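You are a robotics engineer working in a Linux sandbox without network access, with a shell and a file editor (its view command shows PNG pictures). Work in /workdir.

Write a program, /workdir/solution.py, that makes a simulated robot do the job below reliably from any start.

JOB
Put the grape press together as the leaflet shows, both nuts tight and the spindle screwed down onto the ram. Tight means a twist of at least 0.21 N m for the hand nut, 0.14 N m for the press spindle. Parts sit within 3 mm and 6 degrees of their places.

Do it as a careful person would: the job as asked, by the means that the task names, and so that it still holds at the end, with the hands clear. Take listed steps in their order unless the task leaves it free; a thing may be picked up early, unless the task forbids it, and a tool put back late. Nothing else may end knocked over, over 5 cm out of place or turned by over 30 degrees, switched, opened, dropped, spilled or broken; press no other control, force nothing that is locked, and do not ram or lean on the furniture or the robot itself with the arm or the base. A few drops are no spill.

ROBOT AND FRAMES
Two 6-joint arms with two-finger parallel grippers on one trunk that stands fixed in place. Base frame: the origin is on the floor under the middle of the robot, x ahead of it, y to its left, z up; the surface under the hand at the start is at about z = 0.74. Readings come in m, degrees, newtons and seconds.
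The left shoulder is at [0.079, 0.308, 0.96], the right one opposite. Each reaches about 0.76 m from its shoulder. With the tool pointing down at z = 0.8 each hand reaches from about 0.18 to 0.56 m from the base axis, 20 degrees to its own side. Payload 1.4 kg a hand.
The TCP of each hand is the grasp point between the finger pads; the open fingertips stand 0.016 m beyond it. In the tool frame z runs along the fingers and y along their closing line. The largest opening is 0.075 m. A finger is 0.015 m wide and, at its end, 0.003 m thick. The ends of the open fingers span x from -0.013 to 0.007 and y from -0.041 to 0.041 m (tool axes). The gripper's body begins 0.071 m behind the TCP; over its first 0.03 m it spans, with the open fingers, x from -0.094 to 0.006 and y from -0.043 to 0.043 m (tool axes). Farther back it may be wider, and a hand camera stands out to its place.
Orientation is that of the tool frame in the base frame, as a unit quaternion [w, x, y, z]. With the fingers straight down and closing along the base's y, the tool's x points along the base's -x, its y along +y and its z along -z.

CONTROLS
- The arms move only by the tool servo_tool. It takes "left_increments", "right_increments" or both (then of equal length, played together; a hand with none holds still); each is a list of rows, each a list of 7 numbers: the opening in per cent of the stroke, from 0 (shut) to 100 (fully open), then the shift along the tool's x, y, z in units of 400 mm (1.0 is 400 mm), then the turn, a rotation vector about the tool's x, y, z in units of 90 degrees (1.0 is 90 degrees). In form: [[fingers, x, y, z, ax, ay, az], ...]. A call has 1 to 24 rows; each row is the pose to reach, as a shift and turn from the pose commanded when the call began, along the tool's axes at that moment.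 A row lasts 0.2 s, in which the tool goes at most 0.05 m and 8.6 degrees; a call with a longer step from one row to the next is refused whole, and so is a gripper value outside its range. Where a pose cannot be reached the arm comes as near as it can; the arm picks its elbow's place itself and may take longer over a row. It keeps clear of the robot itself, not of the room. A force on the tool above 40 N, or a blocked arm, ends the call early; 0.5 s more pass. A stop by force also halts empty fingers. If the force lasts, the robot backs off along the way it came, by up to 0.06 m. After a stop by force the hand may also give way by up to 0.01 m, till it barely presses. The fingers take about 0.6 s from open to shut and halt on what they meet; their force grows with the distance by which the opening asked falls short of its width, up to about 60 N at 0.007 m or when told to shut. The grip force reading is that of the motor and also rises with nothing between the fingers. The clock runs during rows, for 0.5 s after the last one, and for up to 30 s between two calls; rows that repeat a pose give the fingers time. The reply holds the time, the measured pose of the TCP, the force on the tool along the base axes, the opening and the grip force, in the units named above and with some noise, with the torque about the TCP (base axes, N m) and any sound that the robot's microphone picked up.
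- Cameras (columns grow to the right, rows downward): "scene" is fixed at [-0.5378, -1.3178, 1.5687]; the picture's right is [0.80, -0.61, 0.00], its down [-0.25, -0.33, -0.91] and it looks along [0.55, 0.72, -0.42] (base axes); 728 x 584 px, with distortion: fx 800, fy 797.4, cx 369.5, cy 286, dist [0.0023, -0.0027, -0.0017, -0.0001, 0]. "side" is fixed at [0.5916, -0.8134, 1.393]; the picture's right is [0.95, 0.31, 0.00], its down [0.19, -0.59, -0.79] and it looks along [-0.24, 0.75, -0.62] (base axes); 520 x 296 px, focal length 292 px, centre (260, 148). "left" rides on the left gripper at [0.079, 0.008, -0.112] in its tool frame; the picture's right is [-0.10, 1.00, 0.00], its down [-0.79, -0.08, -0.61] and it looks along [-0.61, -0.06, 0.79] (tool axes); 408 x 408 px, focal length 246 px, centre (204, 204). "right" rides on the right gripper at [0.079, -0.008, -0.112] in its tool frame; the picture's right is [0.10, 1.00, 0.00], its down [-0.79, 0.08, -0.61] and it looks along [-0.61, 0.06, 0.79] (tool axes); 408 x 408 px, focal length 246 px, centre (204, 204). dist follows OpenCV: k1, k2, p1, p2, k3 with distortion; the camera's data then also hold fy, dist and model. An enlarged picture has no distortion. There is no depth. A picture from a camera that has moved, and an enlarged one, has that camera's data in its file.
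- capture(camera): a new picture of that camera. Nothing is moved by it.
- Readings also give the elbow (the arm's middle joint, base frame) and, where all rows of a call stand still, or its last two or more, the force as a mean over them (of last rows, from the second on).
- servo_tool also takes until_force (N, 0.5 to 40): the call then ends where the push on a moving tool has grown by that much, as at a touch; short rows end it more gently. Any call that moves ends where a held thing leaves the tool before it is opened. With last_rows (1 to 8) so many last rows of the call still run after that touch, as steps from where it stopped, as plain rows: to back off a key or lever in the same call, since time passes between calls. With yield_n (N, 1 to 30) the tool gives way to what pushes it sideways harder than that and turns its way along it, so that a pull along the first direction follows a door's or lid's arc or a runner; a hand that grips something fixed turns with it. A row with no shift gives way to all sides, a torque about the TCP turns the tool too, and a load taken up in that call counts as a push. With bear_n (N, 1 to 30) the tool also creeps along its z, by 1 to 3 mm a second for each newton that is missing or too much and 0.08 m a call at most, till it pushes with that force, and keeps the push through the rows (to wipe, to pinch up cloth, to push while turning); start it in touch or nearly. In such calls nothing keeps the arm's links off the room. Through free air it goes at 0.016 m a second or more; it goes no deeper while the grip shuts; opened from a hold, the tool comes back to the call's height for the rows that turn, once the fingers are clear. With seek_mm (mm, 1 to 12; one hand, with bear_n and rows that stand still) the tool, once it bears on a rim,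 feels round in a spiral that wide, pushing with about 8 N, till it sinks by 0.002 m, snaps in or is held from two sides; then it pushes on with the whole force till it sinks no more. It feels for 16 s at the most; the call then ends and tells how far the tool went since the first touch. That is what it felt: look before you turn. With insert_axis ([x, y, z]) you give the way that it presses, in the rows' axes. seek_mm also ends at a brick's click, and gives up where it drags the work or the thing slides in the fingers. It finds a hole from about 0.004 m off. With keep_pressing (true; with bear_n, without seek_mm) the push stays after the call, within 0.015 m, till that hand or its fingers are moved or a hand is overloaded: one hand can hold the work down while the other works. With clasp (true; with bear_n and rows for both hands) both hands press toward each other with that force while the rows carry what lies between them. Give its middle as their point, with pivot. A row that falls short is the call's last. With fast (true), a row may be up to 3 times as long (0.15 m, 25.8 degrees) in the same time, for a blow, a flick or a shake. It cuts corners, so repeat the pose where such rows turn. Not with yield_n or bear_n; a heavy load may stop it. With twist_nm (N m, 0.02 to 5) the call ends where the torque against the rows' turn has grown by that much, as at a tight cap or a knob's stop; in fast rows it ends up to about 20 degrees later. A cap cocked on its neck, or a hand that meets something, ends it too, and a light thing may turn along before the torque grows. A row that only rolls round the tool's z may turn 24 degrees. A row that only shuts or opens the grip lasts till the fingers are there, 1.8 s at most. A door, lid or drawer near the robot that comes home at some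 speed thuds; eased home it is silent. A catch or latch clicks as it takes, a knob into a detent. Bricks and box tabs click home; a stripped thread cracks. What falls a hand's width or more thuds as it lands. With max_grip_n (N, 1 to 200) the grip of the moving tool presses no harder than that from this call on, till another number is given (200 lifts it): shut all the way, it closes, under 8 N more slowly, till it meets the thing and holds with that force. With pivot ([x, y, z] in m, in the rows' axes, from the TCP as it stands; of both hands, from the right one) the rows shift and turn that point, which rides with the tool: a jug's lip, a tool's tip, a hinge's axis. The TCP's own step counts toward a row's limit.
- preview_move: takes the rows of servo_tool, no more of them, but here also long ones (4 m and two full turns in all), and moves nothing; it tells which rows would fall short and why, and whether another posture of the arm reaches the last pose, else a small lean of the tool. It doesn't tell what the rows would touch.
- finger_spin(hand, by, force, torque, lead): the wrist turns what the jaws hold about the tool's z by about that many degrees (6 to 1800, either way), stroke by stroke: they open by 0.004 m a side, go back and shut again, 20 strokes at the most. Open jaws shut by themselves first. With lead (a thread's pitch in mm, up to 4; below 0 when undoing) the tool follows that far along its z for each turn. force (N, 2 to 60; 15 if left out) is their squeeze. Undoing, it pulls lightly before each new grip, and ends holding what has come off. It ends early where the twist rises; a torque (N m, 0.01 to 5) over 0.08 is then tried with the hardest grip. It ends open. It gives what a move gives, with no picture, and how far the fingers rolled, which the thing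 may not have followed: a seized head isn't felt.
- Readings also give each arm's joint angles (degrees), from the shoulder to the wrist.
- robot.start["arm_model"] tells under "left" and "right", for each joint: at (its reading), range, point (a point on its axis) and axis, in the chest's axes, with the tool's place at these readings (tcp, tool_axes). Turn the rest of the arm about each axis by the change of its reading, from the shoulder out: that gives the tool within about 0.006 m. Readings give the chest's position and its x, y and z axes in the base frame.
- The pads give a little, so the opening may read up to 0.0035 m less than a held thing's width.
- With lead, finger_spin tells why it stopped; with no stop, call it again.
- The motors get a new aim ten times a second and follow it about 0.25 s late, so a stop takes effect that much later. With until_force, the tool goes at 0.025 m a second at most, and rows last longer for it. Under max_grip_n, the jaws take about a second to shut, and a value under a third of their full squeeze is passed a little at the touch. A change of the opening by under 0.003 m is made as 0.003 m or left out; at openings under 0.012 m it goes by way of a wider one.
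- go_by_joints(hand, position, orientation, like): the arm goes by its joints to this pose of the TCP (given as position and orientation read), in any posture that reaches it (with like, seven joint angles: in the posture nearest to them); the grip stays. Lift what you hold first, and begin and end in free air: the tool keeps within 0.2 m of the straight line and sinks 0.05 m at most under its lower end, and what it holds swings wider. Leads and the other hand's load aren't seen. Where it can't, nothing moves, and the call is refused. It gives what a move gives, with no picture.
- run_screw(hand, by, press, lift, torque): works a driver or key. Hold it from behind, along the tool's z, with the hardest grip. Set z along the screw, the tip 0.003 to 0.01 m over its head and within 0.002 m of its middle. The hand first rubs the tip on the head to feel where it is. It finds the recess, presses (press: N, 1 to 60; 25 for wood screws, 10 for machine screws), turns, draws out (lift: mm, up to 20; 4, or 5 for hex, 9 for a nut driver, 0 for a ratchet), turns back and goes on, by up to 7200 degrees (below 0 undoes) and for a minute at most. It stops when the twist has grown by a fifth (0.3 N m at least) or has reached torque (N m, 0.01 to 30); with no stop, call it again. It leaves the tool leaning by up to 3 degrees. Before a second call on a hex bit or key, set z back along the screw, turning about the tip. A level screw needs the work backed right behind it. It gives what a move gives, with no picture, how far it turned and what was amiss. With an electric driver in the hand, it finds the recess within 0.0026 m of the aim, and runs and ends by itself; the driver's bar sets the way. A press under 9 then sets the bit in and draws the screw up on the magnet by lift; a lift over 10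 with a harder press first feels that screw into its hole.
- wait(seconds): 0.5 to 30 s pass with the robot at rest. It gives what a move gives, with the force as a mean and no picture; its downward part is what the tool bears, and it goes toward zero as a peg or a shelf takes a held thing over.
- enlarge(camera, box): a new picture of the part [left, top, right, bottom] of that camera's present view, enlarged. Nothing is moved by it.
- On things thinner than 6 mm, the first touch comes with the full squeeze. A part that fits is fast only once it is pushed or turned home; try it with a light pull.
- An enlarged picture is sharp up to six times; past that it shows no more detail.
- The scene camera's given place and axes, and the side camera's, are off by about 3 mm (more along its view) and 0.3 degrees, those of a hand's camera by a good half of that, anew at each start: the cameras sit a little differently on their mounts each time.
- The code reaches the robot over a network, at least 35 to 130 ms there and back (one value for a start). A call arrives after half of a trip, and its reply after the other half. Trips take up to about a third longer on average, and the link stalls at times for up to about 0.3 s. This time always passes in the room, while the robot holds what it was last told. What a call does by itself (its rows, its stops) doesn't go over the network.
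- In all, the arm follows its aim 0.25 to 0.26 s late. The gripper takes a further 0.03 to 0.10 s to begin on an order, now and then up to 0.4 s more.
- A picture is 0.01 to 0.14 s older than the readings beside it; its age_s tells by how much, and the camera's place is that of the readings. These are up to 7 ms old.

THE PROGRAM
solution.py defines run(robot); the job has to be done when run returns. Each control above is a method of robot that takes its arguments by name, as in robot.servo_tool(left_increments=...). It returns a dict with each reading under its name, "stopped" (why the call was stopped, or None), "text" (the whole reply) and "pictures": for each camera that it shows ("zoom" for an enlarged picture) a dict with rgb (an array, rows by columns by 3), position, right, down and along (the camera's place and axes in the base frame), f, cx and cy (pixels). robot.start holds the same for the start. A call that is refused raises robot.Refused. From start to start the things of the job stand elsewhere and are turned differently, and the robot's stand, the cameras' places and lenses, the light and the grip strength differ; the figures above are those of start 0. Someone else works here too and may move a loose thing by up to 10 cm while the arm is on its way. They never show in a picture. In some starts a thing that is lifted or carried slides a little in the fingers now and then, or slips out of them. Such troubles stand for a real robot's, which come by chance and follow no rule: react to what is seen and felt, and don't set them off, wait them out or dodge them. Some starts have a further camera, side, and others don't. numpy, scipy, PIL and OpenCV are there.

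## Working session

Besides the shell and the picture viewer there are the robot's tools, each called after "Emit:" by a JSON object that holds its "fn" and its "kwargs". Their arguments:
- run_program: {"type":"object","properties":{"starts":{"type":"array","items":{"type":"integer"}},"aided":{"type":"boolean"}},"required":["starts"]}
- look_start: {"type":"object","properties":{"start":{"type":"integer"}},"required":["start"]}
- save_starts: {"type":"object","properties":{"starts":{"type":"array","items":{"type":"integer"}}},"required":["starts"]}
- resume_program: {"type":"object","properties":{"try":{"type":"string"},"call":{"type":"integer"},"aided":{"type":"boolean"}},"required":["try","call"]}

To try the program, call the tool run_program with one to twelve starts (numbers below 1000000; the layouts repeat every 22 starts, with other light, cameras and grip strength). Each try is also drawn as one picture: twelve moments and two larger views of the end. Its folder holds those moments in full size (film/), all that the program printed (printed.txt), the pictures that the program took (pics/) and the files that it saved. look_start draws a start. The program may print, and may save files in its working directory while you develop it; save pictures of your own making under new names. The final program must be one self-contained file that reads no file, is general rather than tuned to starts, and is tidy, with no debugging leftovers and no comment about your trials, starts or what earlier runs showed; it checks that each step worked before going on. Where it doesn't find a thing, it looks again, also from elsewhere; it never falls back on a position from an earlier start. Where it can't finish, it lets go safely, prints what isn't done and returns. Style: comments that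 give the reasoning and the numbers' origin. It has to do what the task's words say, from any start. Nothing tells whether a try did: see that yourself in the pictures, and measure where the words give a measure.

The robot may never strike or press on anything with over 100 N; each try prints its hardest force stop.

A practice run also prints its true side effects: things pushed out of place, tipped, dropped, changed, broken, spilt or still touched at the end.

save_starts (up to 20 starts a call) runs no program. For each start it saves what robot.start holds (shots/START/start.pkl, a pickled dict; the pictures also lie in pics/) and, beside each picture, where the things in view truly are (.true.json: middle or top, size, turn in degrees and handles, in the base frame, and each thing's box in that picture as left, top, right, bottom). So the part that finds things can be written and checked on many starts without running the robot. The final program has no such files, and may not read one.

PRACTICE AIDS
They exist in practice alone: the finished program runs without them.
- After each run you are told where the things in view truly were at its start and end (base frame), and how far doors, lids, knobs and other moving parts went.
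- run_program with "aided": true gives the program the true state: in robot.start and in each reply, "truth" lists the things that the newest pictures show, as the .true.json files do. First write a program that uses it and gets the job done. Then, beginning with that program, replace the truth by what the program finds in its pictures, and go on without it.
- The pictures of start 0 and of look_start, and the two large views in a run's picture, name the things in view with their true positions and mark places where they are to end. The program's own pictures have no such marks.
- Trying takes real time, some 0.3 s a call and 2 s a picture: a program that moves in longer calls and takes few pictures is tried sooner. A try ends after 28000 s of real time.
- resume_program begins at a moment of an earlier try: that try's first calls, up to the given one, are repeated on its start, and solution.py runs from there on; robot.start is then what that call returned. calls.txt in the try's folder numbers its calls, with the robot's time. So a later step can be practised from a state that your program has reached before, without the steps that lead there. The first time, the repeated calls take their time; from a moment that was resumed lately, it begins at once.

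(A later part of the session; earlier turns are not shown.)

```bash
cd /workdir; cat src/g_world.py
```

```text
# ---------------------------------------------------------------------------
# The world: finding the things and keeping track of them
# ---------------------------------------------------------------------------
ARM_REACH = 0.80        # nothing of the job lies farther from both shoulders
HALF_TURN = turn(Z * math.pi)


def along_own(pose, doubt, axes):
    """A covariance given along other axes and about their origin, told along the pose's own."""
    A = adjoint(inv(pose) @ axes)
    return A @ doubt @ A.T


class Thing(Frame):
    def __init__(self, belief, kind):
        super().__init__(belief, None, UPRIGHT, np.zeros((6, 6)))
        self.kind, self.shape = kind, kind.shape
        self.found = False      # and not lost since
        self.socket = None      # the place that it sits in, unless that is the bare table
        self.home = None        # the place that it was last taken from
        self.lost_at = None     # where it was when it got lost; until it is picked up, it may lie at any slant
        self.misses = 0         # how often it wasn't where it had been seen, since it was last in a hand
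        self.taken = None       # the Grip that it was meant to be taken with
        self.setbacks = []      # the hands, Grips and spots with which taking or putting it has failed

    @property
    def middle(self):
        return apply(self.pose, self.shape.middle)

    @property
    def known(self):
        return self.found and self.root.found

    @property
    def root(self):
        """The thing at the bottom of those that it sits on."""
        return self.parent.root if isinstance(self.parent, Thing) else self

    @property
    def held(self):
        return self.known and isinstance(self.parent, Hand)

    @property
    def place(self):
        """Where it is, as a Socket with the way out of it."""
        if self.socket:
            return Socket(self.parent, self.kind, inv(self.parent.pose) @ self.kind.stance(self.pose),
                          self.socket.stops / MM, self.socket.guided)
        return Socket(None, self.kind, self.kind.stance(self.pose))

    @property
    def grip(self):
        """The Grip that it is truly held in, with a round thing's roll taken out."""
        pose = inv(self.local)
        roll = math.atan2(pose[0, 1], pose[1, 1]) * self.kind.round
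        return Grip(turn(Z * roll) @ pose, self.parent.arm.opening, square=self.taken)

    def play(self, mm, degrees):
        """The covariance of sliding so far: any way in the fingers, else across the table, but for a part that fell."""
        if not self.held:
            fallen = 0.4 * (self.lost_at is not None)
            mm, degrees = np.array([1, 1, fallen]) * mm, np.array([fallen, fallen, 1]) * degrees
        return along_own(self.pose, spread(mm, degrees), shift(*self.middle))


def over(depth):
    """The stops for a part that a rod or hole takes over `depth` mm above its seat."""
    return (0, depth + 11, 2.5), (0, depth + 3, 0.8)


class Socket:
    """A place for a kind of part: on the press, in a holder or, with no owner, on the table.

    `stops` are the points on the way in at which to look and correct: mm along its x, mm upward, and how
    near the part has to be there. A `guided` part is led by a rod or hole from the last stop on.
    """

    def __init__(self, owner, kind, local, stops=((0, 25, 6), (0, 6, 2.5)), guided=False, wobble=0):
        self.owner, self.kind, self.local, self.guided, self.wobble = owner, kind, local, guided, wobble
        self.stops = np.array(stops) * MM
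        self.start = self       # where the fingers leave the part

    @property
    def pose(self):
        return self.owner.pose @ self.local if self.owner else self.local

    @property
    def way(self):
        """The stops as shifts in the base frame."""
        return self.stops[:, :2] @ (self.pose[:3, [0, 2]].T if self.owner else np.array([X, Z]))

    def miss(self, thing):
        """The step from this place to the thing, leaving out turns that make no difference."""
        step = min((step_to(self.pose @ S, thing.pose) for S in self.kind.turns), key=lambda s: norm(s[3:]))
        step[5] *= not self.kind.round
        return step


class Camera(Frame):
    def __init__(self, belief, hand, picture):
        self.given = inv(hand.arm.read) @ camera_pose(picture)
        super().__init__(belief, hand, self.given, spread(2, 0.25))
        self.name, self.whole = hand.arm.side, View.of(picture)
        # The gripper's body, low in the middle of the picture, is a neutral grey.
        height, width = picture["rgb"].shape[:2]
        body = picture["rgb"][3 * height // 4:, 3 * width // 8:5 * width // 8].mean(axis=(0, 1))
        self.balance = body.mean() / body

    def shows(self, tools, points):
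        """The share of the points that lie in the picture's upper half, clear of the gripper, for a stack of tool poses."""
        seen_at = np.linalg.inv(tools @ self.local)[..., :3, :] @ np.c_[points, np.ones(len(points))].T
        pixels = self.whole.project(seen_at.swapaxes(-1, -2))
        return (self.whole.inside(pixels) & (pixels[..., 1] < self.whole.centre[1])).mean(axis=-1)


class World:
    def __init__(self, robot):
        self.robot, self.belief = robot, Belief()
        self.hands = [Hand(self.belief, Arm(robot, side)) for side in ("left", "right")]
        self.cameras = {hand: Camera(self.belief, hand, robot.start["pictures"][hand.arm.side]) for hand in self.hands}
        self.things = [Thing(self.belief, kind) for kind in KINDS for _ in range(kind.count)]
        self.trunk = trunk_shape(), shift(*robot.start["chest position"])
        self.leads = []         # spots that are worth a look for what is missing
        self.trodden = []       # points on which things have stood, so the table is there
        self.thorough = False   # whether things are looked for that may have fallen
        self.lenient = False    # whether a poorer likeness will do, since no better one is to be found
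        holder, stand = self.one(HOLDER), self.one(TUBE_STAND)
        self.racks = [Socket(stand, TUBE, shift(0, y * MM, PEG_FOOT * MM), over(PEG_TOP - PEG_FOOT), True)
                      for y in (-PEG_Y, PEG_Y)]
        self.racks += [Socket(holder, STAPLE, shift(x * MM, 0, (HOLDER_TOP - LEG) * MM), over(LEG), True)
                       for x in STAPLE_HOLES]
        self.racks += [Socket(holder, SPINDLE, shift(SPINDLE_HOLE * MM, 0, 0), over(HOLDER_TOP), True)]
        self.sockets = list(self.racks)     # and the places in the press that have been worked on

    def all(self, kind):
        return [thing for thing in self.things if thing.kind is kind]

    def one(self, kind):
        return self.all(kind)[0]

    def known(self, but=()):
        return [thing for thing in self.things if thing.known and thing not in but]

    def doubt(self, frame, other):
        """How far off the one may be, sideways, as seen from the other."""
        return math.sqrt(np.linalg.eigvalsh(self.belief.doubt_between(frame, other)[:3, :3])[-1])

    def sitter(self, socket):
        return next((thing for thing in self.known() if thing.socket is socket), None)

    def grasp(self, hand, thing, grip):
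        """The pads bring a part to their middle and square it up; along them it stays where it was."""
        error = min((step_to(thing.place.pose @ S @ grip.pose, hand.pose) for S in thing.kind.turns), key=norm)
        squared = error * [0, 1, 0, 1, 0, 1]
        self.trodden.append(apply(thing.pose, thing.shape.skin))
        thing.home, thing.lost_at, thing.misses, thing.taken = thing.socket or thing.place, None, 0, grip
        self.belief.attach(thing, hand)
        thing.local, thing.socket = moved(UPRIGHT, squared) @ thing.local, None
        doubt = spread(1, (2.5, 2, 2.5)) + np.outer(squared, squared) / 3
        self.belief.loosen(thing, along_own(thing.pose, doubt, hand.pose))
        hand.arm.carry(thing.kind.mass, apply(thing.local, thing.shape.middle))

    def release(self, thing, place):
        self.belief.attach(thing, place.owner)
        thing.socket = place if place.owner else None
        self.belief.loosen(thing, spread(1.5, 1.5))

    def bed(self, thing, place):
        """A part that seems to lie on its seat lies flat on it. That leaves the pictures only two axes to tell."""
        miss = place.miss(thing) * [0, 0, 1, 1, 1, 0]
        if place.owner and abs(miss[2]) < 5 * MM and norm(miss[3:]) < 5 * DEG:
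            weight = np.diag([0, 0, 1, 1, 1, 0]) @ np.linalg.inv(spread(0.4, 0.5))
            self.belief.fuse(thing, place.owner, moved(thing.local, -miss), weight)

    def lose(self, thing):
        self.leads.append(thing.middle)
        self.thorough = True
        thing.misses += not thing.held
        if thing.held:
            # A part that slips out tells nothing against the place that it was bound for.
            del thing.setbacks[-1:]
        if thing.lost_at is None and thing.kind.mass:
            thing.lost_at = thing.middle
        self.belief.attach(thing, None)
        thing.found, thing.socket = False, None

    # --- pictures

    def picture(self, camera, points=None):
        """A new View: the whole picture, or enlarged to the given points in the base frame."""
        if points is None:
            picture = self.robot.capture(camera=camera.name)["pictures"][camera.name]
        else:
            whole, points = camera.whole, apply(inv(camera.pose), points)
            pixels = np.clip(whole.project(points), 0, whole.size)
            low, high = pixels.min(axis=0), pixels.max(axis=0)
            least = max(1 / 6, whole.focal / max(points[:, 2].mean(), 0.1) / FINEST)
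            size = np.floor(whole.size * np.clip(((high - low) / whole.size).max(), least, 1))
            corner = np.round(np.clip((low + high - size) / 2, 0, whole.size - size))
            box = [int(v) for v in (*corner, *(corner + size))]
            picture = self.robot.enlarge(camera=camera.name, box=box)["pictures"]["zoom"]
        # The camera's place has more digits than the hand's reading.
        arm = camera.parent.arm
        arm.read = camera_pose(picture) @ inv(camera.given)
        arm.q = arm.joints(arm.read)
        for hand in self.hands:
            hand.age()
        return View.of(picture, camera.balance)

    def robot_balls(self, camera):
        """The balls of both arms in a camera's frame, without those round the camera itself."""
        centres, radii = map(np.concatenate, zip(*(hand.arm.balls(hand.q, hand.arm.opening) for hand in self.hands)))
        centres = apply(inv(camera.pose), centres)
        ahead = centres[:, 2] > radii + 0.012
        return centres[ahead], radii[ahead] + 0.8 * MM

    def cover(self, camera, shape, pose, but):
        """A test of which points (camera's frame) on a shape are hidden by the robot or by other things."""
        middle, to_camera = apply(pose, shape.middle), inv(camera.pose)

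        def in_the_way(centres, radii):
            along = np.clip(centres @ middle / (middle @ middle), 0, 1)
            return lengths(centres - along[..., None] * middle) < radii + shape.radius + 0.03

        centres, radii = self.robot_balls(camera)
        near = in_the_way(centres, radii)
        centres, radii = centres[near], radii[near]
        solids = [(thing.shape, to_camera @ thing.pose) for thing in self.things
                  if thing is not but and (thing.known or (thing.found and thing.root is but))]
        solids = [(s, inv(T)) for s, T in solids if in_the_way(apply(T, s.middle), s.extent)]
        solids.append((self.trunk[0], inv(to_camera @ self.trunk[1])))

        def hidden(points):
            along = np.clip(points @ centres.T / (points ** 2).sum(axis=1)[:, None], 0, 1)
            covered = (lengths(centres - along[..., None] * points[:, None]) < radii).any(axis=1)
            for solid, T in solids:
                covered |= solid.hides(apply(T, points), T[:3, 3])
            return covered
        return hidden

    def behind_trunk(self, hand, tools, point):
        """Whether the robot's trunk hides a point from the hand's camera, for a pose of the tool or a stack of them."""
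        eyes = (tools @ self.cameras[hand].local)[..., None, :3, 3]
        sight = point + np.linspace(0.1, 0.95, 12)[:, None] * (eyes - point)
        return self.trunk[0].distance(apply(inv(self.trunk[1]), sight)).min(axis=-1) < 5 * MM

    def in_sight(self, hand, tool, thing):
        """Whether, from this pose of the tool, the things round about leave most of a thing free to be seen."""
        points, eye = apply(thing.pose, thing.shape.skin[:30]), (tool @ self.cameras[hand].local)[:3, 3]
        hidden = np.zeros(len(points), bool)
        for other in self.known():
            if other.root is not thing.root and norm(other.middle - eye) < norm(thing.middle - eye) + other.shape.extent:
                hidden |= other.shape.hides(apply(inv(other.pose), points), apply(inv(other.pose), eye))
        return hidden.mean() < 0.3 and not self.behind_trunk(hand, tool, thing.middle)

    def fit(self, view, camera, thing, extra=0, near=None):
        """The best Fit of a thing, searched for as widely as it is in doubt and by `extra` more, or just `near` a pose."""
        guess, shape = inv(camera.pose) @ thing.pose, thing.shape
        doubt = self.belief.doubt_between(thing, camera) + extra
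        start, reach = (guess, None) if near is None else (near, 1.5 * MM)
        hidden = self.cover(camera, shape, start, thing)
        if thing.kind is DISH and view.focal / norm(start[:3, 3]) > 800:     # its holes are then 3 pixels wide
            return SieveFit(view, shape, guess, doubt, hidden, start)
        unrolled = np.diag([1, 1, 1, 1, 1, 0.01 if thing.kind.round else 1])
        lobed = thing.kind.round and thing.kind.period and doubt[5, 5] > (5 * DEG) ** 2
        rolls = np.arange(-2, 2) * thing.kind.period / 4 * DEG if lobed else [0]
        fits = [Fit(view, shape, guess, doubt, hidden, pose @ turn(Z * roll), reach)
                for pose, roll in itertools.product(variants(view, shape, start, unrolled @ doubt @ unrolled), rolls)]
        return max(fits, key=lambda fit: fit.merit)

    def take(self, fit, frame, camera):
        """Takes a Fit into the filter, unless it is too poor for what it claims. True if it was taken."""
        # Shapes and edges are true only to tenths of a mm, and less in depth.
        middle = shift(*fit.shape.middle)
        sight = (inv(middle) @ inv(fit.pose))[:3, 3]
        floor = spread(0.15, 0.15 + 0.02 / fit.shape.radius)
        floor[:3, :3] += np.outer(sight, sight) * (0.002 + 0.12 * MM / fit.shape.radius) ** 2
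        soften = np.linalg.inv(np.eye(6) + fit.weight @ along_own(UPRIGHT, floor, middle))
        weight = soften @ fit.weight
        step = step_to(inv(camera.pose) @ frame.pose, fit.pose)
        surprise = step @ np.linalg.solve(np.eye(6) + weight @ self.belief.doubt_between(frame, camera), weight) @ step
        if surprise > 25 and isinstance(frame, Thing):
            # Five times the doubt: either the fit is wrong, or the thing has moved and the arm mustn't be blamed for it.
            if norm(sight) > 0.3 and not (fit.sure and fit.share > 0.6):
                return False
            step = adjoint(inv(middle)) @ step
            self.belief.loosen(frame, frame.play(norm(step[:3]) / MM, norm(step[3:]) / DEG))
        self.belief.fuse(frame, camera, fit.pose, weight, soften @ fit.pull)
        return True

    def track(self, view, camera, thing):
        """Measures a thing in a picture. True if it was seen, False if it is plainly gone, else None."""
        points = apply(inv(camera.pose) @ thing.pose, thing.shape.skin)
        if not (view.inside(view.project(points)) & (points[:, 2] > 0.02)).any():
            return None
        fit = self.fit(view, camera, thing, spread(0.7, 0.5))
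        if thing.kind is DISH and not isinstance(fit, SieveFit):
            return None
        plain = fit.share > 0.6 or (thing.held and fit.share > 0.25)
        near = norm(points.mean(axis=0)) < 0.38
        if (plain and not fit.sure) or (near and fit.share > 0.25 and fit.support < 0.63):
            wider = self.fit(view, camera, thing, thing.play(6, 7) + spread(0.7, 0.5))
            fit = wider if wider.merit > fit.merit + 0.1 and wider.support > 0.85 else fit
        if fit.pixels > 50 and fit.support > 0.63 and fit.colour > (0.3 if fit.support > 0.9 else 0.55):
            return self.take(fit, thing, camera) or None
        return False if plain and near and fit.merit < 0.85 and fit.support < 0.63 else None

    def see_fingers(self, view, camera):
        """Finds how the camera truly sits on its hand, from the fingers in its picture."""
        hand, shape = camera.parent, fingers_shape(camera.parent.arm.opening)
        guess = inv(camera.local)
        solids = [(thing.shape, inv(thing.pose) @ camera.pose) for thing in self.known()]
        fit = Fit(view, shape, guess, self.belief.doubt_between(hand, camera) + spread(0.3, 0.1),
                  lambda points: np.any([s.hides(apply(T, points), T[:3, 3]) for s, T in solids] + [points[:, 2] < 0], axis=0))
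        if fit.support > 0.7 and fit.share > 0.7:
            self.take(fit, hand, camera)

    def look(self, hand, things=(), closely=None):
        """Measures all that the hand's camera shows, then `things` again, enlarged to the points `closely`.

        Returns those of them that were seen. Loose things that are plainly gone are forgotten.
        """
        camera = self.cameras[hand]
        view = self.picture(camera)
        if not any(thing.held for thing in self.things):
            self.see_fingers(view, camera)
        seen = set()
        for thing in self.known():
            # The same view errs the same way again, so older pictures mustn't outweigh the newest.
            self.belief.loosen(thing, thing.play(0.2, 0.2) if thing.held else thing.play(0.1, 0.03))
            found = self.track(view, camera, thing)
            seen |= {thing} if found else set()
            if found is False and not thing.held and not thing.socket:
                self.lose(thing)
        if closely is not None:
            view = self.picture(camera, closely)
            seen |= {thing for thing in things if thing.known and self.track(view, camera, thing)}
        return seen

    # --- searching

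    def clashes(self, kind, pose, camera):
        """Whether a thing at this pose would lie inside a known one, or mostly behind them."""
        points, eye = apply(pose, kind.shape.spots[:80]), camera.pose[:3, 3]
        inside, behind = np.zeros((2, len(points)), bool)
        for other in self.known():
            T = inv(other.pose)
            if norm(other.middle - pose[:3, 3]) < other.shape.extent + 2 * kind.shape.radius + 0.2:
                inside |= other.shape.distance(apply(T, points)) < 1.5 * MM
                behind |= other.shape.hides(apply(T, points), apply(T, eye))
        return inside.mean() > 0.15 or behind.mean() > 0.6

    def likely(self, view, camera, kind, cells, pitch):
        """Those of the cells (base frame) that the picture shows with some of the kind's colour.

        With each comes a reduced picture in which the kind is small, and the reach in it of half a pitch.
        """
        middles, radius = apply(inv(camera.pose), cells), kind.shape.radius
        scales = view.focal / np.maximum(middles[:, 2], 1e-3)
        shown = view.inside(view.project(middles), -scales[:, None] * pitch / 2)
        shown &= (middles[:, 2] > 0.12) & (lengths(middles) < 0.8)
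        for cell, middle, scale in zip(cells[shown], middles[shown], scales[shown]):
            level = view.reduced(radius * scale / 26)
            scale *= level.focal / view.focal
            reach = min(math.ceil(0.62 * pitch * scale), WIDEST_SCAN)
            near = int(reach + 0.7 * radius * scale)
            x, y = np.maximum(np.round(level.project(middle)).astype(int) - near, 0)
            around = level.layers[:, y:y + 2 * near, x:x + 2 * near]
            cue = around[SLANTS + kind.stuff] * (around[:SLANTS].max(axis=0) > 0.3 if kind.stuff >= PALE else 1)
            if cue.sum() > 0.08 * (radius * scale) ** 2:
                yield cell, level, reach

    def propose(self, view, camera, kind, shape):
        """Poses on the table at which the picture suggests a thing of this kind and shape, the likeliest first."""
        to_camera, eye = inv(camera.pose), camera.pose[:3, 3]
        pitch = max(0.04, 0.6 * shape.radius)
        poses = kind.lying(12 if shape.radius > 0.04 else 20, kind.rests + kind.falls * self.thorough)
        height = apply(poses[0], shape.middle)[2]
        cells = np.array([(x, y, height) for x in np.arange(-0.4, 0.95, pitch) for y in np.arange(-1.1, 1.1, pitch)])
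        away = np.min([lengths((cells - hand.arm.base)[:, :2]) for hand in self.hands], axis=0)
        found = [(*match(level, shape, to_camera @ shift(*cell * (X + Y)) @ pose, reach), pose) for cell, level, reach in
                 self.likely(view, camera, kind, cells[away < ARM_REACH + shape.extent / 2], pitch) for pose in poses]
        proposals = []
        for score, guess, pose in sorted(found, key=lambda entry: -entry[0])[:80]:
            middle, ray = apply(pose, shape.middle), apply(camera.pose @ guess, shape.middle) - eye
            pose = shift(*(eye + ray * (middle - eye)[2] / ray[2] - middle)) @ pose
            again = any(norm(gap(pose, other) * [1, 1, 1, 0.1, 0.1, 0.1]) < 0.012 for other in proposals)
            if score > 0.4 and len(proposals) < 8 and not again and not self.clashes(kind, pose, camera):
                proposals.append(pose)
        return proposals

    def headroom(self, points):
        """How far points are from the table and from the things on it."""
        return np.min([points[..., 2] - TABLE] + [thing.shape.distance(apply(inv(thing.pose), points))
                                                  for thing in self.known() if not thing.held], axis=0)

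    def perch(self, shape, pose, eye):
        """The pose, slid along the line of sight to where the shape comes to rest on something; None if that is far."""
        sight = apply(pose, shape.middle) - eye
        slides = np.linspace(-0.2, 0.2, 33)[:, None] * sight
        # Its slant is known only roughly, so a few points may dip in.
        free = (self.headroom(apply(pose, shape.skin[:70]) + slides[:, None]) < 0).mean(axis=1) < 0.04
        stops = np.flatnonzero(free[:-1] & ~free[1:])
        return shift(*slides[stops[np.abs(stops - 16).argmin()]]) @ pose if len(stops) else None

    def propped(self, shape, pose):
        """Whether a shape would stay as it lies: its middle has to be amid the points at which it touches."""
        points = apply(pose, shape.skin)
        touching = points[self.headroom(points) < 9 * MM, :2].astype(np.float32)
        return len(touching) > 2 and cv2.pointPolygonTest(cv2.convexHull(touching), apply(pose, shape.middle)[:2].tolist(), True) > -12 * MM

    def propose_fallen(self, view, camera, thing):
        """Poses, at any slant, in which a lost part may lie on or against other things."""
        shape, to_camera, eye = thing.shape, inv(camera.pose), camera.pose[:3, 3]
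        pitch = max(0.04, 0.6 * shape.radius)
        steps = np.arange(-0.2, 0.21, pitch)
        cells = np.array([(x, y, TABLE + z) for x in thing.lost_at[0] + steps for y in thing.lost_at[1] + steps
                          for z in (0.025, 0.065, 0.105, 0.145)])
        near = np.any([other.shape.distance(apply(inv(other.pose), cells)) < shape.radius for other in self.known()], axis=0)
        found = [(*match(level, shape, to_camera @ shift(*cell) @ pose, reach), level) for cell, level, reach in
                 self.likely(view, camera, thing.kind, cells[near], pitch) for pose in thing.kind.tumbles]
        tried, proposals = [], []
        for _, guess, level in sorted(found, key=lambda entry: -entry[0])[:400]:
            if len(tried) < 60 and all(norm(gap(guess, other) * [1, 1, 0.2, 0.1, 0.1, 0.1]) > 0.012 for other in tried):
                tried.append(guess)
                score, guess = climb(level, shape, guess)
                pose = self.perch(shape, camera.pose @ guess, eye)
                if pose is not None and not self.clashes(thing.kind, pose, camera) and self.propped(shape, pose):
                    proposals.append((match(level, shape, to_camera @ pose, 2)[0], pose))
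        return [pose for _, pose in sorted(proposals, key=lambda entry: -entry[0])[:10]]

    def suppose(self, thing, pose, socket=None, mm=8, degrees=4):
        """Starts the thing's estimate afresh, in a socket or on the table, free to have slid and turned so far."""
        owner = socket and socket.owner
        thing.socket = socket
        self.belief.restart(thing, owner, inv(owner.pose) @ pose if owner else pose, spread(0.3, 0.3))
        rolling = spread(0, Z * 20 * thing.kind.round)
        self.belief.loosen(thing, rolling + (spread(1, 1) if socket else thing.play(mm, degrees)))

    def search(self, hand):
        """Looks in the hand's picture for the things that are missing."""
        camera = self.cameras[hand]
        view = self.picture(camera)
        for centre, radius in zip(*self.robot_balls(camera)):
            cv2.circle(view.blind, np.round(view.project(centre)).astype(int).tolist(),
                       int(view.focal * radius / centre[2]) + 2, 1.0, -1)
        for kind in KINDS:
            missing = [thing for thing in self.all(kind) if not thing.found]
            # A tube on its peg looks like one on the table farther off, so its stand has to be known first.
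            if not missing or (kind is TUBE and not self.one(TUBE_STAND).known):
                continue
            options = [(s.pose, s) for s in self.sockets if s.kind is kind and s.owner.known and not self.sitter(s)]
            for shape in [kind.shape] + [LADEN_STAND] * (kind is TUBE_STAND):
                options += [(pose, None) for pose in self.propose(view, camera, kind, shape)]
            if missing[0].lost_at is not None:
                options += [(pose, None) for pose in self.propose_fallen(view, camera, missing[0])]
            hints, glimpses = [], []
            for pose, socket in options:
                self.suppose(missing[0], pose, socket)
                fit = self.fit(view, camera, missing[0])
                # A corner of one white block looks like a corner of the other.
                whole = fit.share > (0.85 if kind in (HOLDER, TUBE_STAND) else 0.5)
                if whole and fit.support > 0.65 and fit.colour > 0.6:
                    hints.append((fit, pose, socket))
                elif fit.share > 0.35 and fit.sure:
                    glimpses.append((fit.merit, apply(pose, kind.shape.middle)))
            hints.sort(key=lambda hint: -hint[0].merit)
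            while hints and missing:
                first = hints[0][0].pose
                rivals = [hint for hint in hints if norm(np.cross(unit(apply(first, kind.shape.middle)),
                                                                  apply(hint[0].pose, kind.shape.middle))) < 0.03]
                hints = [hint for hint in hints if not any(hint is rival for rival in rivals)]
                if self.clashes(kind, camera.pose @ first, camera):
                    continue
                if self.confirm(missing[0], camera, rivals):
                    missing.pop(0)
            if missing and glimpses:
                self.leads.append(max(glimpses, key=lambda glimpse: glimpse[0])[1])

    def confirm(self, thing, camera, rivals):
        """Accepts the best of rival readings of one spot, if an enlarged picture bears it out."""
        corners = apply(camera.pose @ rivals[0][0].pose, thing.shape.skin)
        view = self.picture(camera, np.vstack([corners + 0.006, corners - 0.006]))
        closer = []
        for fit, pose, socket in rivals[:5]:
            self.suppose(thing, pose, socket)
            closer.append((self.fit(view, camera, thing, near=fit.pose), pose, socket))
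        fit, pose, socket = max(closer, key=lambda hint: hint[0].merit + 0.1 * bool(hint[2]))
        if thing.kind in (PAN, HOLDER):
            # Only a spout or some holes tell these from their half turn.
            self.suppose(thing, pose @ HALF_TURN)
            turned = self.fit(view, camera, thing, near=fit.pose @ HALF_TURN)
            if abs(turned.support - fit.support) < 0.03:
                return False
            fit, pose = (turned, pose @ HALF_TURN) if turned.support > fit.support else (fit, pose)
        # Look-alikes reach a support of 0.8 at the most, and 0.7 for the kinds whose dark or mirroring edges show poorly.
        needed = min((0.72 if thing.kind in (PAN, TUBE, NUT, SPINDLE) else 0.83) + 0.03 * thing.misses, 0.86)
        thing.found = (fit.support > needed and fit.colour > 0.77) or (self.lenient and fit.support > 0.72 and fit.colour > 0.68)
        if thing.found:
            self.suppose(thing, pose, socket, 50, 20)
            self.take(fit, thing, camera)
        elif fit.support > (0.62 if rivals[0][0].sure else 0.68) and fit.colour > 0.8:
            self.leads.append(apply(pose, thing.shape.middle))
        return thing.found
```

```bash
cd /workdir; cat exp/dbg.py exp/ed.py exp/ld.py exp/heads.sh exp/brief.sh exp/mkdrop.py exp/t_fall.py; sed -n 1,200p src/f_belief.py
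```

```text
# ======== development hooks
import pickle,time,traceback,sys
np.set_printoptions(precision=1,suppress=True,linewidth=200)
_L=open('say.txt','w'); G={'pic':0,'call':0,'t':0,'truth':[]}
def say(*a): print('[%d]'%G['call'],*a,file=_L,flush=True)
def v6(s): return '(%s|%s)'%(' '.join('%.1f'%(x/MM) for x in s[:3]),' '.join('%.1f'%(x/DEG) for x in s[3:]))
NAMES={'press pan':PAN,'strainer dish':DISH,'basket half':HALF,'brass staple':STAPLE,'spacer tube':TUBE,'press ram':RAM,'crossbar':BAR,'hand nut':NUT,'press spindle':SPINDLE,'spacer holder':TUBE_STAND,'press parts holder':HOLDER,'press leaflet':LEAFLET}
CEN={PAN:(0,-14,85),HALF:(32,0,42.5),LEAFLET:(0,159,-19.5)}
def centre(kind,pose): return apply(pose,np.array(CEN[kind])*MM if kind in CEN else kind.shape.middle)
class Spy:
    def __init__(s,r): s.r=r; s.start=r.start; s.log=[]; s.Refused=r.Refused
    def __getattr__(s,n):
        def f(**k):
            G['call']+=1
            try: r=getattr(s.r,n)(**k)
            except s.Refused as e: say('REFUSED',n,e); raise
            G['last']=r; G['t']=r.get('time_s',G['t'])
            if r.get('pictures') and 'truth' in r: t=r['truth']; G['truth']=t['things'] if isinstance(t,dict) else t
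            if r.get('pictures'):
                p=next(iter(r['pictures'].values())); G['npic']=G.get('npic',-1)+1; G.setdefault('pics',[]).append((G['npic'],{a:b for a,b in p.items() if a!='rgb'},k.get('box'),G['call']))
            if r.get('stopped'): say('STOP',r['stopped'])
            snd=[l for l in r.get('text','').splitlines() if 'sound' in l.lower() or 'heard' in l.lower()]
            if snd: say('SOUND',snd)
            s.log.append((n,k,{a:b for a,b in r.items() if a not in('pictures','truth')})); return r
        return f
def wrapm(cls,name,before=None,after=None):
    f=getattr(cls,name)
    def g(s,*a,**k):
        if before: before(s,*a,**k)
        r=f(s,*a,**k)
        if after: after(s,r,*a,**k)
        return r
    setattr(cls,name,g)
def tr(thing):
    c=[t for t in G['truth'] if NAMES.get(t['name']) is thing.kind]
    return min(c,key=lambda t:norm(centre(thing.kind,thing.pose)-t['centre'])) if c else None
def flush_pic():
    if G.get('im') is not None and G.get('drawn'): cv2.imwrite('ov%04d.jpg'%G['imcall'],G['im'],[cv2.IMWRITE_JPEG_QUALITY,85])
    G['im']=None
def _pic(s,view,camera,points=None):
    flush_pic(); G['im']=cv2.resize(view.rgb.astype('u1')[...,::-1],None,fx=1.5,fy=1.5,interpolation=cv2.INTER_CUBIC); G['imcall']=G['call']; G['drawn']=0; G['zoom']=points is not None
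wrapm(World,'picture',after=_pic)
def status(fit,im,k=1.5):
    v=fit.view; k=len(im)/v.size[1]; o=fit.shape.outline(inv(fit.pose)[:3,3]); p,l=o[:2]; ok=v.inside(v.project(apply(fit.pose,p)))
    if fit.hidden: ok&=~fit.hidden(l)
    if ok.sum()<2: return
    px,nr,_=trace(v,fit.pose,o.only(ok)); off,cl=v.edges_near(px,nr,2)
    for u,o,c in zip((px+.5)*k-.5,off,cl): cv2.circle(im,tuple((u*16).round().astype(int)),16,(0,255,0) if c>.25 and abs(o)<1.3 else (255,128,0) if c>.25 else (0,0,255),-1,cv2.LINE_AA,4)
def _fit(s,fit,view,camera,thing,*a,**k): G['fit']=fit; G.setdefault('fits',[]).append(fit)
wrapm(World,'fit',after=_fit)
_track=World.track
def track(s,view,camera,thing):
    G['fit']=None; G['fits']=[]; b=inv(camera.pose)@thing.pose; r=_track(s,view,camera,thing); f=G['fit']
    if f is not None and f.pixels>0:
        status(f,G['im']); G['drawn']=1
        if thing in G.get('watch',()) or r is False:
            G.setdefault('notes',[]).append('%s%s %s %.2f/%.2f/%.2f d%.1f'%('z:' if G['zoom'] else '',thing.kind.name.split()[-1][:4],{True:'ok',False:'GONE',None:'no'}[r],f.share,f.support,f.colour,norm(apply(inv(camera.pose)@thing.pose,thing.shape.middle)-apply(b,thing.shape.middle))/MM))
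    return r
World.track=track
_study=Worker.glance
def study(s,thing,place=None,*a,**k):
    G['watch']=[thing]+([place.owner] if place and place.owner else []); G['notes']=[]
    try: return _study(s,thing,place,*a,**k)
    finally:
        o=''; t=tr(thing)
        if place:
            o='miss'+v6(place.miss(thing)); tp=place.owner and tr(place.owner)
            if t and tp:
                R=turn(-Z*tp['yaw']*DEG)[:3,:3]; e=place.owner.pose[:3,:3].T@(centre(thing.kind,thing.pose)-centre(place.owner.kind,place.owner.pose))-R@np.subtract(t['centre'],tp['centre']); o+=' err%s t%s'%(e/MM,t['tilt'])
        elif t: o='tilt%s'%t['tilt']
        say('  study',', '.join(G['notes']),o); G['watch']=[]; flush_pic()
Worker.glance=study
def lean(T): return math.acos(-T[2,2])/DEG
wrapm(Worker,'pick',lambda s,t,g:say('PICK',s.arm.side,t.kind.name,'at',t.middle/MM,'cost %.1f'%g.cost,'t=%.0f'%G['t']),lambda s,r,t,g:say(' held',v6(step_to(g.square.pose,t.grip.pose)),'open %.1f'%(s.arm.opening/MM),'tilt %.0f'%lean(s.hand.pose)))
wrapm(Worker,'put',lambda s,t,p,*a:say('PUT',s.arm.side,t.kind.name,p.owner and p.owner.kind.name,p.pose[:3,3]/MM,'t=%.0f'%G['t']))
wrapm(Worker,'settle',lambda s,*a:G.update(c0=G['call'],e0=gap(s.hand.pose,a[0])),lambda s,r,T,*a:say('   settle',v6(G['e0']),G['call']-G['c0'],v6(gap(s.hand.pose,T))))
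wrapm(Worker,'creep',lambda s,*a:G.update(c0=G['call']),lambda s,r,T,w:say('   creep',w/MM,G['call']-G['c0'],'lag %.1f'%(r/MM),v6(gap(T,s.hand.pose))))
wrapm(Worker,'screw',lambda s,t,th,g,a:say('SCREW',s.arm.side,t.kind.name,'lean %.0f'%lean(g.pose),a[[0,-1]]/DEG,'t=%.0f'%G['t']))
wrapm(Worker,'lower',None,lambda s,r,T,*a:say('   lower',r,v6(gap(T,s.hand.pose))))
wrapm(Worker,'travel',lambda s,q:G.update(c0=G['call']),lambda s,r,q:say('   travel',G['call']-G['c0'],v6(gap(s.arm.tool(q),s.hand.pose))))
def _conf(s,r,thing,camera,rivals):
    t=tr(thing); f=max(G['fits'],key=lambda f:f.merit); g=rivals[0][0]; P=camera.pose@f.pose; e=t and (centre(thing.kind,P)-t['centre'])/MM
    if G.get('im') is not None: status(f,G['im']); G['drawn']=1
    say('  confirm',thing.kind.name,r,'%.2f/%.2f/%.2f'%(g.share,g.support,g.colour),'z %.2f/%.2f'%(f.support,f.colour),np.round(centre(thing.kind,P)/MM),'tilt %.0f'%(math.acos(min(1,P[2,2]))/DEG),e,'WRONG' if t and thing.kind is not LEAFLET and r!=(norm(e)<25) else '')
wrapm(World,'confirm',lambda *a:G.update(fits=[]),_conf)
wrapm(Job,'survey',None,lambda s,r,*a:say('SURVEY missing',[t.kind.name for t in s.world.things if not t.known]))
_ti=Trouble.__init__
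def _tinit(s,*a):
    _ti(s,*a)
    if 'no hand gets' not in a[0]: say('TROUBLE',*a); print('T%d'%G['call'],*a)
Trouble.__init__=_tinit
import io,base64,zlib
def _consts():
    c={'SIEVE':SIEVE}
    for i,k in enumerate(KINDS):
        c['k%d'%i]=k; c['s%d'%i]=k.shape
        for j,g in enumerate(k.grips): c['g%d_%d'%(i,j)]=g
    return c
def snapshot(job,name):
    ids={id(v):k for k,v in _consts().items()}; ids[id(job.world.robot)]='robot'
    for k,v in list(globals().items()):
        if isinstance(v,type) and v.__module__==Job.__module__: ids[id(v)]='C:'+k
    class P(pickle.Pickler):
        def persistent_id(s,o): return ids.get(id(o))
    for c in job.world.cameras.values(): c.whole.rgb=c.whole.tones=c.whole.blind=None
    P(open(name,'wb')).dump(job)
def restore(data,robot):
    c=dict(_consts(),robot=robot)
    class U(pickle.Unpickler):
        def persistent_load(s,k): return globals()[k[2:]] if k.startswith('C:') else c[k]
    return U(io.BytesIO(data)).load()
def _snap(s,goal):
    G['job']=s
    if G.get('skip'): return
    say('GOAL',goal.kind.name); snapshot(s,'job%04d.pkl'%G['call'])
wrapm(Job,'complete',_snap)
wrapm(Worker,'tug',lambda s,p,g,w:say('TUG',s.arm.side,p.pose[:3,3]/MM,yaw_of(p.pose)/DEG,w),lambda s,r,p,g,w:say(' TUGGED',p.pose[:3,3]/MM,yaw_of(p.pose)/DEG))
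wrapm(World,'lose',lambda s,t:say('LOSE',t.kind.name,t.middle/MM))
EV=[]
def _code(place):
    job=G['job']
    if place is None: return None
    if place.owner is None: return ('table',KINDS.index(place.kind),place.local)
    for i,r in enumerate(job.world.racks):
        if r is place: return ('rack',i)
    for i,st in enumerate(job.steps):
        for j,g in enumerate(st):
            if g is place: return ('goal',i,j)
            if getattr(g,'start',None) is place: return ('start',i,j)
def _th(t): return (KINDS.index(t.kind),t.middle,t.held)
def event(cls,name,enc):
    f=getattr(cls,name)
    def g(s,*a,**k):
        if G.get('inev'): return f(s,*a,**k)
        w=G['job'].world; G['inev']=1; G['pics']=[]; e=dict(name=name,call=G['call'],arms=[(h.arm.q.copy(),h.arm.read.copy(),h.arm.opening) for h in w.hands],**enc(s,*a,**k))
        try: return f(s,*a,**k)
        finally: G['inev']=0; e['pics']=G['pics']; e['truth']=G['truth']; EV.append(e)
    setattr(cls,name,g)
event(World,'look',lambda s,h,*a:dict(side=h.arm.side))
event(World,'search',lambda s,h,*a:dict(side=h.arm.side))
event(Worker,'study',lambda s,t,p=None:dict(side=s.arm.side,thing=_th(t),place=_code(p)))
event(Worker,'glance',lambda s,t,p=None,m=0:dict(side=s.arm.side,thing=_th(t),place=_code(p)))
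event(World,'bed',lambda s,t,p:dict(thing=_th(t),place=_code(p)))
event(World,'grasp',lambda s,h,t,g:dict(side=h.arm.side,thing=_th(t),grip=g.pose))
event(World,'release',lambda s,t,p:dict(thing=_th(t),place=_code(p)))
wrapm(Job,'__init__',None,lambda s,r,robot:G.update(job=s))
RESUME=None
def _resumed(robot):
    G['call']=RESUME[0]; job=restore(zlib.decompress(base64.b64decode(RESUME[1])),robot); G['job']=job
    if len(RESUME)>2: return RESUME[2](job)
    print(job.assemble()); job.persist(job.clear_hands,tries=3)
_run0=run
def _run(robot): return _resumed(robot) if RESUME else _run0(robot)
def run(robot):
    robot=Spy(robot); t0=time.time(); c0=time.process_time()
    try: _run(robot)
    except BaseException: say(traceback.format_exc()); print(traceback.format_exc()[-120:])
    finally:
        flush_pic(); pickle.dump(robot.log,open('log.pkl','wb')); pickle.dump((robot.start,EV),open('events.pkl','wb')); print('calls',G['call'],'real %.0f cpu %.0f sim %.0f'%(time.time()-t0,time.process_time()-c0,G['t']))

_follow=Arm.follow
def _fol(s,path,*a,**k):
    r=_follow(s,path,*a,**k)
    if G.get('clutched'): say('   twist',G['clutched'],r,(s.torque*100).round(),v6(gap(s.tool(path[-1]),s.read)))
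    return r
Arm.follow=_fol
wrapm(Arm,'fingers',lambda s,w,**k:G.update(clutched=0))
wrapm(Worker,'clutch',None,lambda s,r,t,f:G.update(clutched=round(f)))
_pf0=World.propose_fallen
def _pf1(s,view,camera,thing):
    t0=time.time(); r=_pf0(s,view,camera,thing); t=[t for t in G['truth'] if NAMES.get(t['name']) is thing.kind]
    say('  fallen',thing.kind.name,'%.0fs'%(time.time()-t0),*[(*np.round(centre(thing.kind,p)/MM).astype(int).tolist(),round(math.acos(min(1,p[2,2]))/DEG)) for p in r[:3]],'true',*[(*np.round(np.array(x['centre'])/MM).astype(int).tolist(),x['tilt']) for x in t]); return r
World.propose_fallen=_pf1
def sub(f,a,b,n=1):
    f=f if '/' in f else __import__('glob').glob('/workdir/src/%s_*.py'%f)[0]
    s=open(f).read(); assert s.count(a)>=1,(f,a); open(f,'w').write(s.replace(a,b) if n==0 else s.replace(a,b,n))
def cut(f,a,b,new):
    f=f if '/' in f else __import__('glob').glob('/workdir/src/%s_*.py'%f)[0]
    s=open(f).read(); i=s.index(a); j=s.index(b,i) if b else len(s); open(f,'w').write(s[:i]+new+s[j:])
import glob,os,sys
os.chdir('/tmp')
exec(''.join(open(f).read() for f in sorted(glob.glob(os.environ.get('SRC','/workdir/src')+'/*.py')) if 'dbg' not in f)+open('/workdir/exp/dbg.py').read())
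def load(run,call):
    class R: pass
    return restore(open('/workdir/runs/%s/job%04d.pkl'%(run,call),'rb').read(),R()),pickle.load(open('/workdir/runs/%s/log.pkl'%run,'rb'))
#!/bin/bash
grep -E "DROP|PICK|PUT|GOAL|TROUBLE|STOP|SOUND|SCREW|TUG|LOSE|SURVEY|REFUSED" /workdir/runs/$1/say.txt | grep -v "missing \[\]" | sed -E 's/ +/ /g' | cut -c1-150 | head -${2:-60}
#!/bin/bash
# brief.sh RUN from to [width]
awk -v a=${2:-0} -v b=${3:-99999} '{n=substr($1,2)+0} n>=a && n<=b' /workdir/runs/$1/say.txt | sed -E 's/ ok [0-9.]+\/([0-9.]+)\/[0-9.]+ d/ \1 d/g; s/ +/ /g' | cut -c1-${4:-190}
# mkdrop.py START:kinds ... -> exp/drop.py, which lets these kinds of parts fall once, late in their carry
import sys,pickle
plan={}
for a in sys.argv[1:]:
    s,k=a.split(':'); st=pickle.load(open('/workdir/shots/%s/start.pkl'%s,'rb')); plan[tuple(round(x,2) for x in list(st['left_position'])+list(st['right_position']))]=k.split(',')
open('/workdir/exp/drop.py','w').write('''
PLAN=%r
_tv=Worker.travel; _put=Worker.put; DROPPED=[]
def _p(s,t,p,*a): G['togoal']=p.owner is not None and p.owner.root.kind is PAN; return _put(s,t,p,*a)
Worker.put=_p
def _t(s,q):
    st=s.world.robot.start; me=np.r_[st['left_position'],st['right_position']]; kinds=next((v for k,v in PLAN.items() if norm(me-k)<.02),[]); t=s.held
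    if not(t and G.pop('togoal',0) and any(k in t.kind.name for k in kinds) and t not in DROPPED): return _tv(s,q)
    DROPPED.append(t); s.parked=False; rng=np.random.default_rng(int(abs(me).sum()*1e4)+len(DROPPED))
    way=[s.hand.q]+Surroundings(s.world,s.hand).path(q,max(s.arm.opening,s.arm.width),t)
    cum=np.r_[0,np.cumsum(lengths(np.diff(s.arm.tool(np.array(way))[:,:3,3],axis=0)))]; at=max(0.01,cum[-1]-rng.uniform(0.02,0.2))
    for v in [w for w,c in zip(way,cum) if 0<c<at]+[np.array([np.interp(at,cum,c) for c in np.array(way).T])]: s.arm.follow(np.linspace(s.hand.q,v,8)[1:]-s.hand.offset)
    say('DROP',t.kind.name,t.middle/MM,'of',np.round(cum[-1]/MM),np.round(at/MM)); print('DROP',G['call'],t.kind.name)
    s.arm.fingers(s.arm.opening+14*MM); s.world.robot.wait(seconds=1); raise Trouble('dropped')
Worker.travel=_t
'''%plan)
print(plan)
exec(open('/workdir/exp/t_plan.py').read().split("if __name__")[0])
# t_fall.py kind rest_index n starts...
kind=globals()[sys.argv[1]]; rests=[(kind.rests+kind.falls)[int(k)] for k in sys.argv[2].split(',')]; n=int(sys.argv[3])
for s in map(int,sys.argv[4:]):
    w=world_of(s); pl=Planner(w); pan=w.one(PAN); rng=np.random.default_rng(s); out=[]; t0=time.time(); go=None
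    if not pan.known or not all(t.known for t in w.all(kind)): continue
    for step in leaflet_steps(w):
        for goal in sorted(step, key=lambda goal: -apply(goal.pose, goal.kind.shape.middle)[0]):
            goal=goal.start
            if goal.kind is kind: go=go or goal; continue
            if go: continue
            th=[t for t in w.all(goal.kind) if t.root is not pan][0]; th.found=True; w.suppose(th,goal.pose,goal)
    th=w.all(kind)[0]; a=th.middle.copy(); b=go.pose[:3,3]
    for rest in rests:
      for i in range(n):
        for _ in range(500):
            P=turn(Z*rng.uniform(0,7))@rest; m=a+(b-a)*rng.uniform(0,1)+rng.normal(0,.035,3); P=shift(*(m-apply(P,kind.shape.middle))[:2],TABLE)@P
            if m[0]>0.2 and Surroundings.distance(apply(P,kind.shape.skin),0,[(o.shape,o.pose) for o in w.known([th])])>0.002: break
        w.suppose(th,P); r='FAIL'
        for spare in (1,.5):
            try: r='%.0f%s'%(pl.route(th,go,spare)[3],'*'*(spare<1)); break
            except Trouble: pass
        if r=='FAIL': r+='(%d,%d,y%d%s)'%(*m[:2]/MM,math.atan2(P[1,2],P[0,2])/DEG,'' if min(c for c,g in pl.takes(th,.5))<np.inf else ' take')
        out.append(r)
      out.append('|')
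    print(s,'%.0fs'%(time.time()-t0),' '.join(out),flush=True)


# ---------------------------------------------------------------------------
# One Kalman filter holds the errors of the arms, the cameras and the things together. The
# readings are off by millimetres and degrees, so every picture also calibrates the arm.
# ---------------------------------------------------------------------------
class Frame:
    """A pose relative to a parent frame (None: the base), known to within a small step along its own axes."""

    def __init__(self, belief, parent, local, doubt):
        self.belief, self.parent, self.local = belief, parent, local
        self.terms = belief.add(self, doubt)

    @property
    def pose(self):
        return self.local if self.parent is None else self.parent.pose @ self.local

    def motions(self):
        """How each of the filter's terms would move this frame, told in the base frame."""
        M = self.belief.motions(self.parent)
        M[:, self.terms] += adjoint(self.pose)
        return M

    def correct(self, error):
        self.local = moved(self.local, error)


class Hand(Frame):
    """Where an arm's tool truly is: each joint's reading is off by a fixed part and one that wanders with posture."""

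    FIXED, WANDER, BACKLASH = 1.2 * DEG, 0.2 * DEG, 0.03 * DEG

    def __init__(self, belief, arm):
        super().__init__(belief, None, None, np.diag(np.repeat([self.FIXED, self.WANDER], 6)) ** 2)
        self.arm, self.errors, self.aged_at = arm, np.zeros(12), arm.q

    @property
    def offset(self):
        return self.errors[:6] + self.errors[6:]

    @property
    def q(self):
        return self.arm.q + self.offset

    @property
    def pose(self):
        return self.arm.tool(self.q)

    def motions(self):
        M = self.belief.motions(None)
        M[:, self.terms] = np.tile(adjoint(shift(*self.pose[:3, 3])) @ self.arm.jacobian(self.q), 2)
        return M

    def correct(self, error):
        self.errors += error

    def age(self):
        """Forgets the wandering part as far as the arm has moved; a joint that has stirred may have backlash."""
        travel = np.abs(self.arm.q - self.aged_at)
        self.aged_at = self.arm.q
        kept = math.exp(-norm(travel) / (120 * DEG))
        terms, P = np.arange(self.terms.start + 6, self.terms.stop), self.belief.doubt
        self.errors[6:] *= kept
        P[terms] *= kept
        P[:, terms] *= kept
        P[terms, terms] += (1 - kept ** 2) * self.WANDER ** 2 + np.minimum(travel / 4, self.BACKLASH) ** 2


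class Belief:
    def __init__(self):
        self.frames, self.doubt = [], np.zeros((0, 0))

    def add(self, frame, doubt):
        terms = slice(len(self.doubt), len(self.doubt) + len(doubt))
        self.doubt = np.pad(self.doubt, (0, len(doubt)))
        self.doubt[terms, terms] = doubt
        self.frames.append(frame)
        return terms

    def motions(self, frame):
        return np.zeros((6, len(self.doubt))) if frame is None else frame.motions()

    def between(self, frame, other):
        """The frame's pose in the other's, and how the filter's terms move it along its own axes."""
        pose = frame.pose
        H = adjoint(inv(pose)) @ (frame.motions() - self.motions(other))
        return pose if other is None else inv(other.pose) @ pose, H

    def doubt_between(self, frame, other):
        H = self.between(frame, other)[1]
        return H @ self.doubt @ H.T

    def loosen(self, frame, doubt):
        self.doubt[frame.terms, frame.terms] += doubt

    def restart(self, frame, parent, local, doubt):
        frame.parent, frame.local = parent, local
        self.doubt[frame.terms] = self.doubt[:, frame.terms] = 0
        self.loosen(frame, doubt)

    def attach(self, frame, parent):
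        """Lets the frame ride on another parent from now on."""
        local, H = self.between(frame, parent)
        frame.parent, frame.local = parent, local
        change = np.eye(len(self.doubt))
        change[frame.terms] = H
        self.doubt = change @ self.doubt @ change.T

    def fuse(self, frame, other, pose, weight, pull=0):
        """Takes in that the frame lies at `pose` in the other's, with that inverse covariance."""
        total = np.zeros(len(self.doubt))
        for _ in range(2):
            expected, H = self.between(frame, other)
            gain = self.doubt @ H.T @ np.linalg.inv(np.eye(6) + weight @ H @ self.doubt @ H.T)
            errors = gain @ (weight @ (step_to(expected, pose) + H @ total) + pull)
            for each in self.frames:
                each.correct((errors - total)[each.terms])
            total = errors
        self.doubt -= gain @ weight @ H @ self.doubt
        self.doubt = (self.doubt + self.doubt.T) / 2
```

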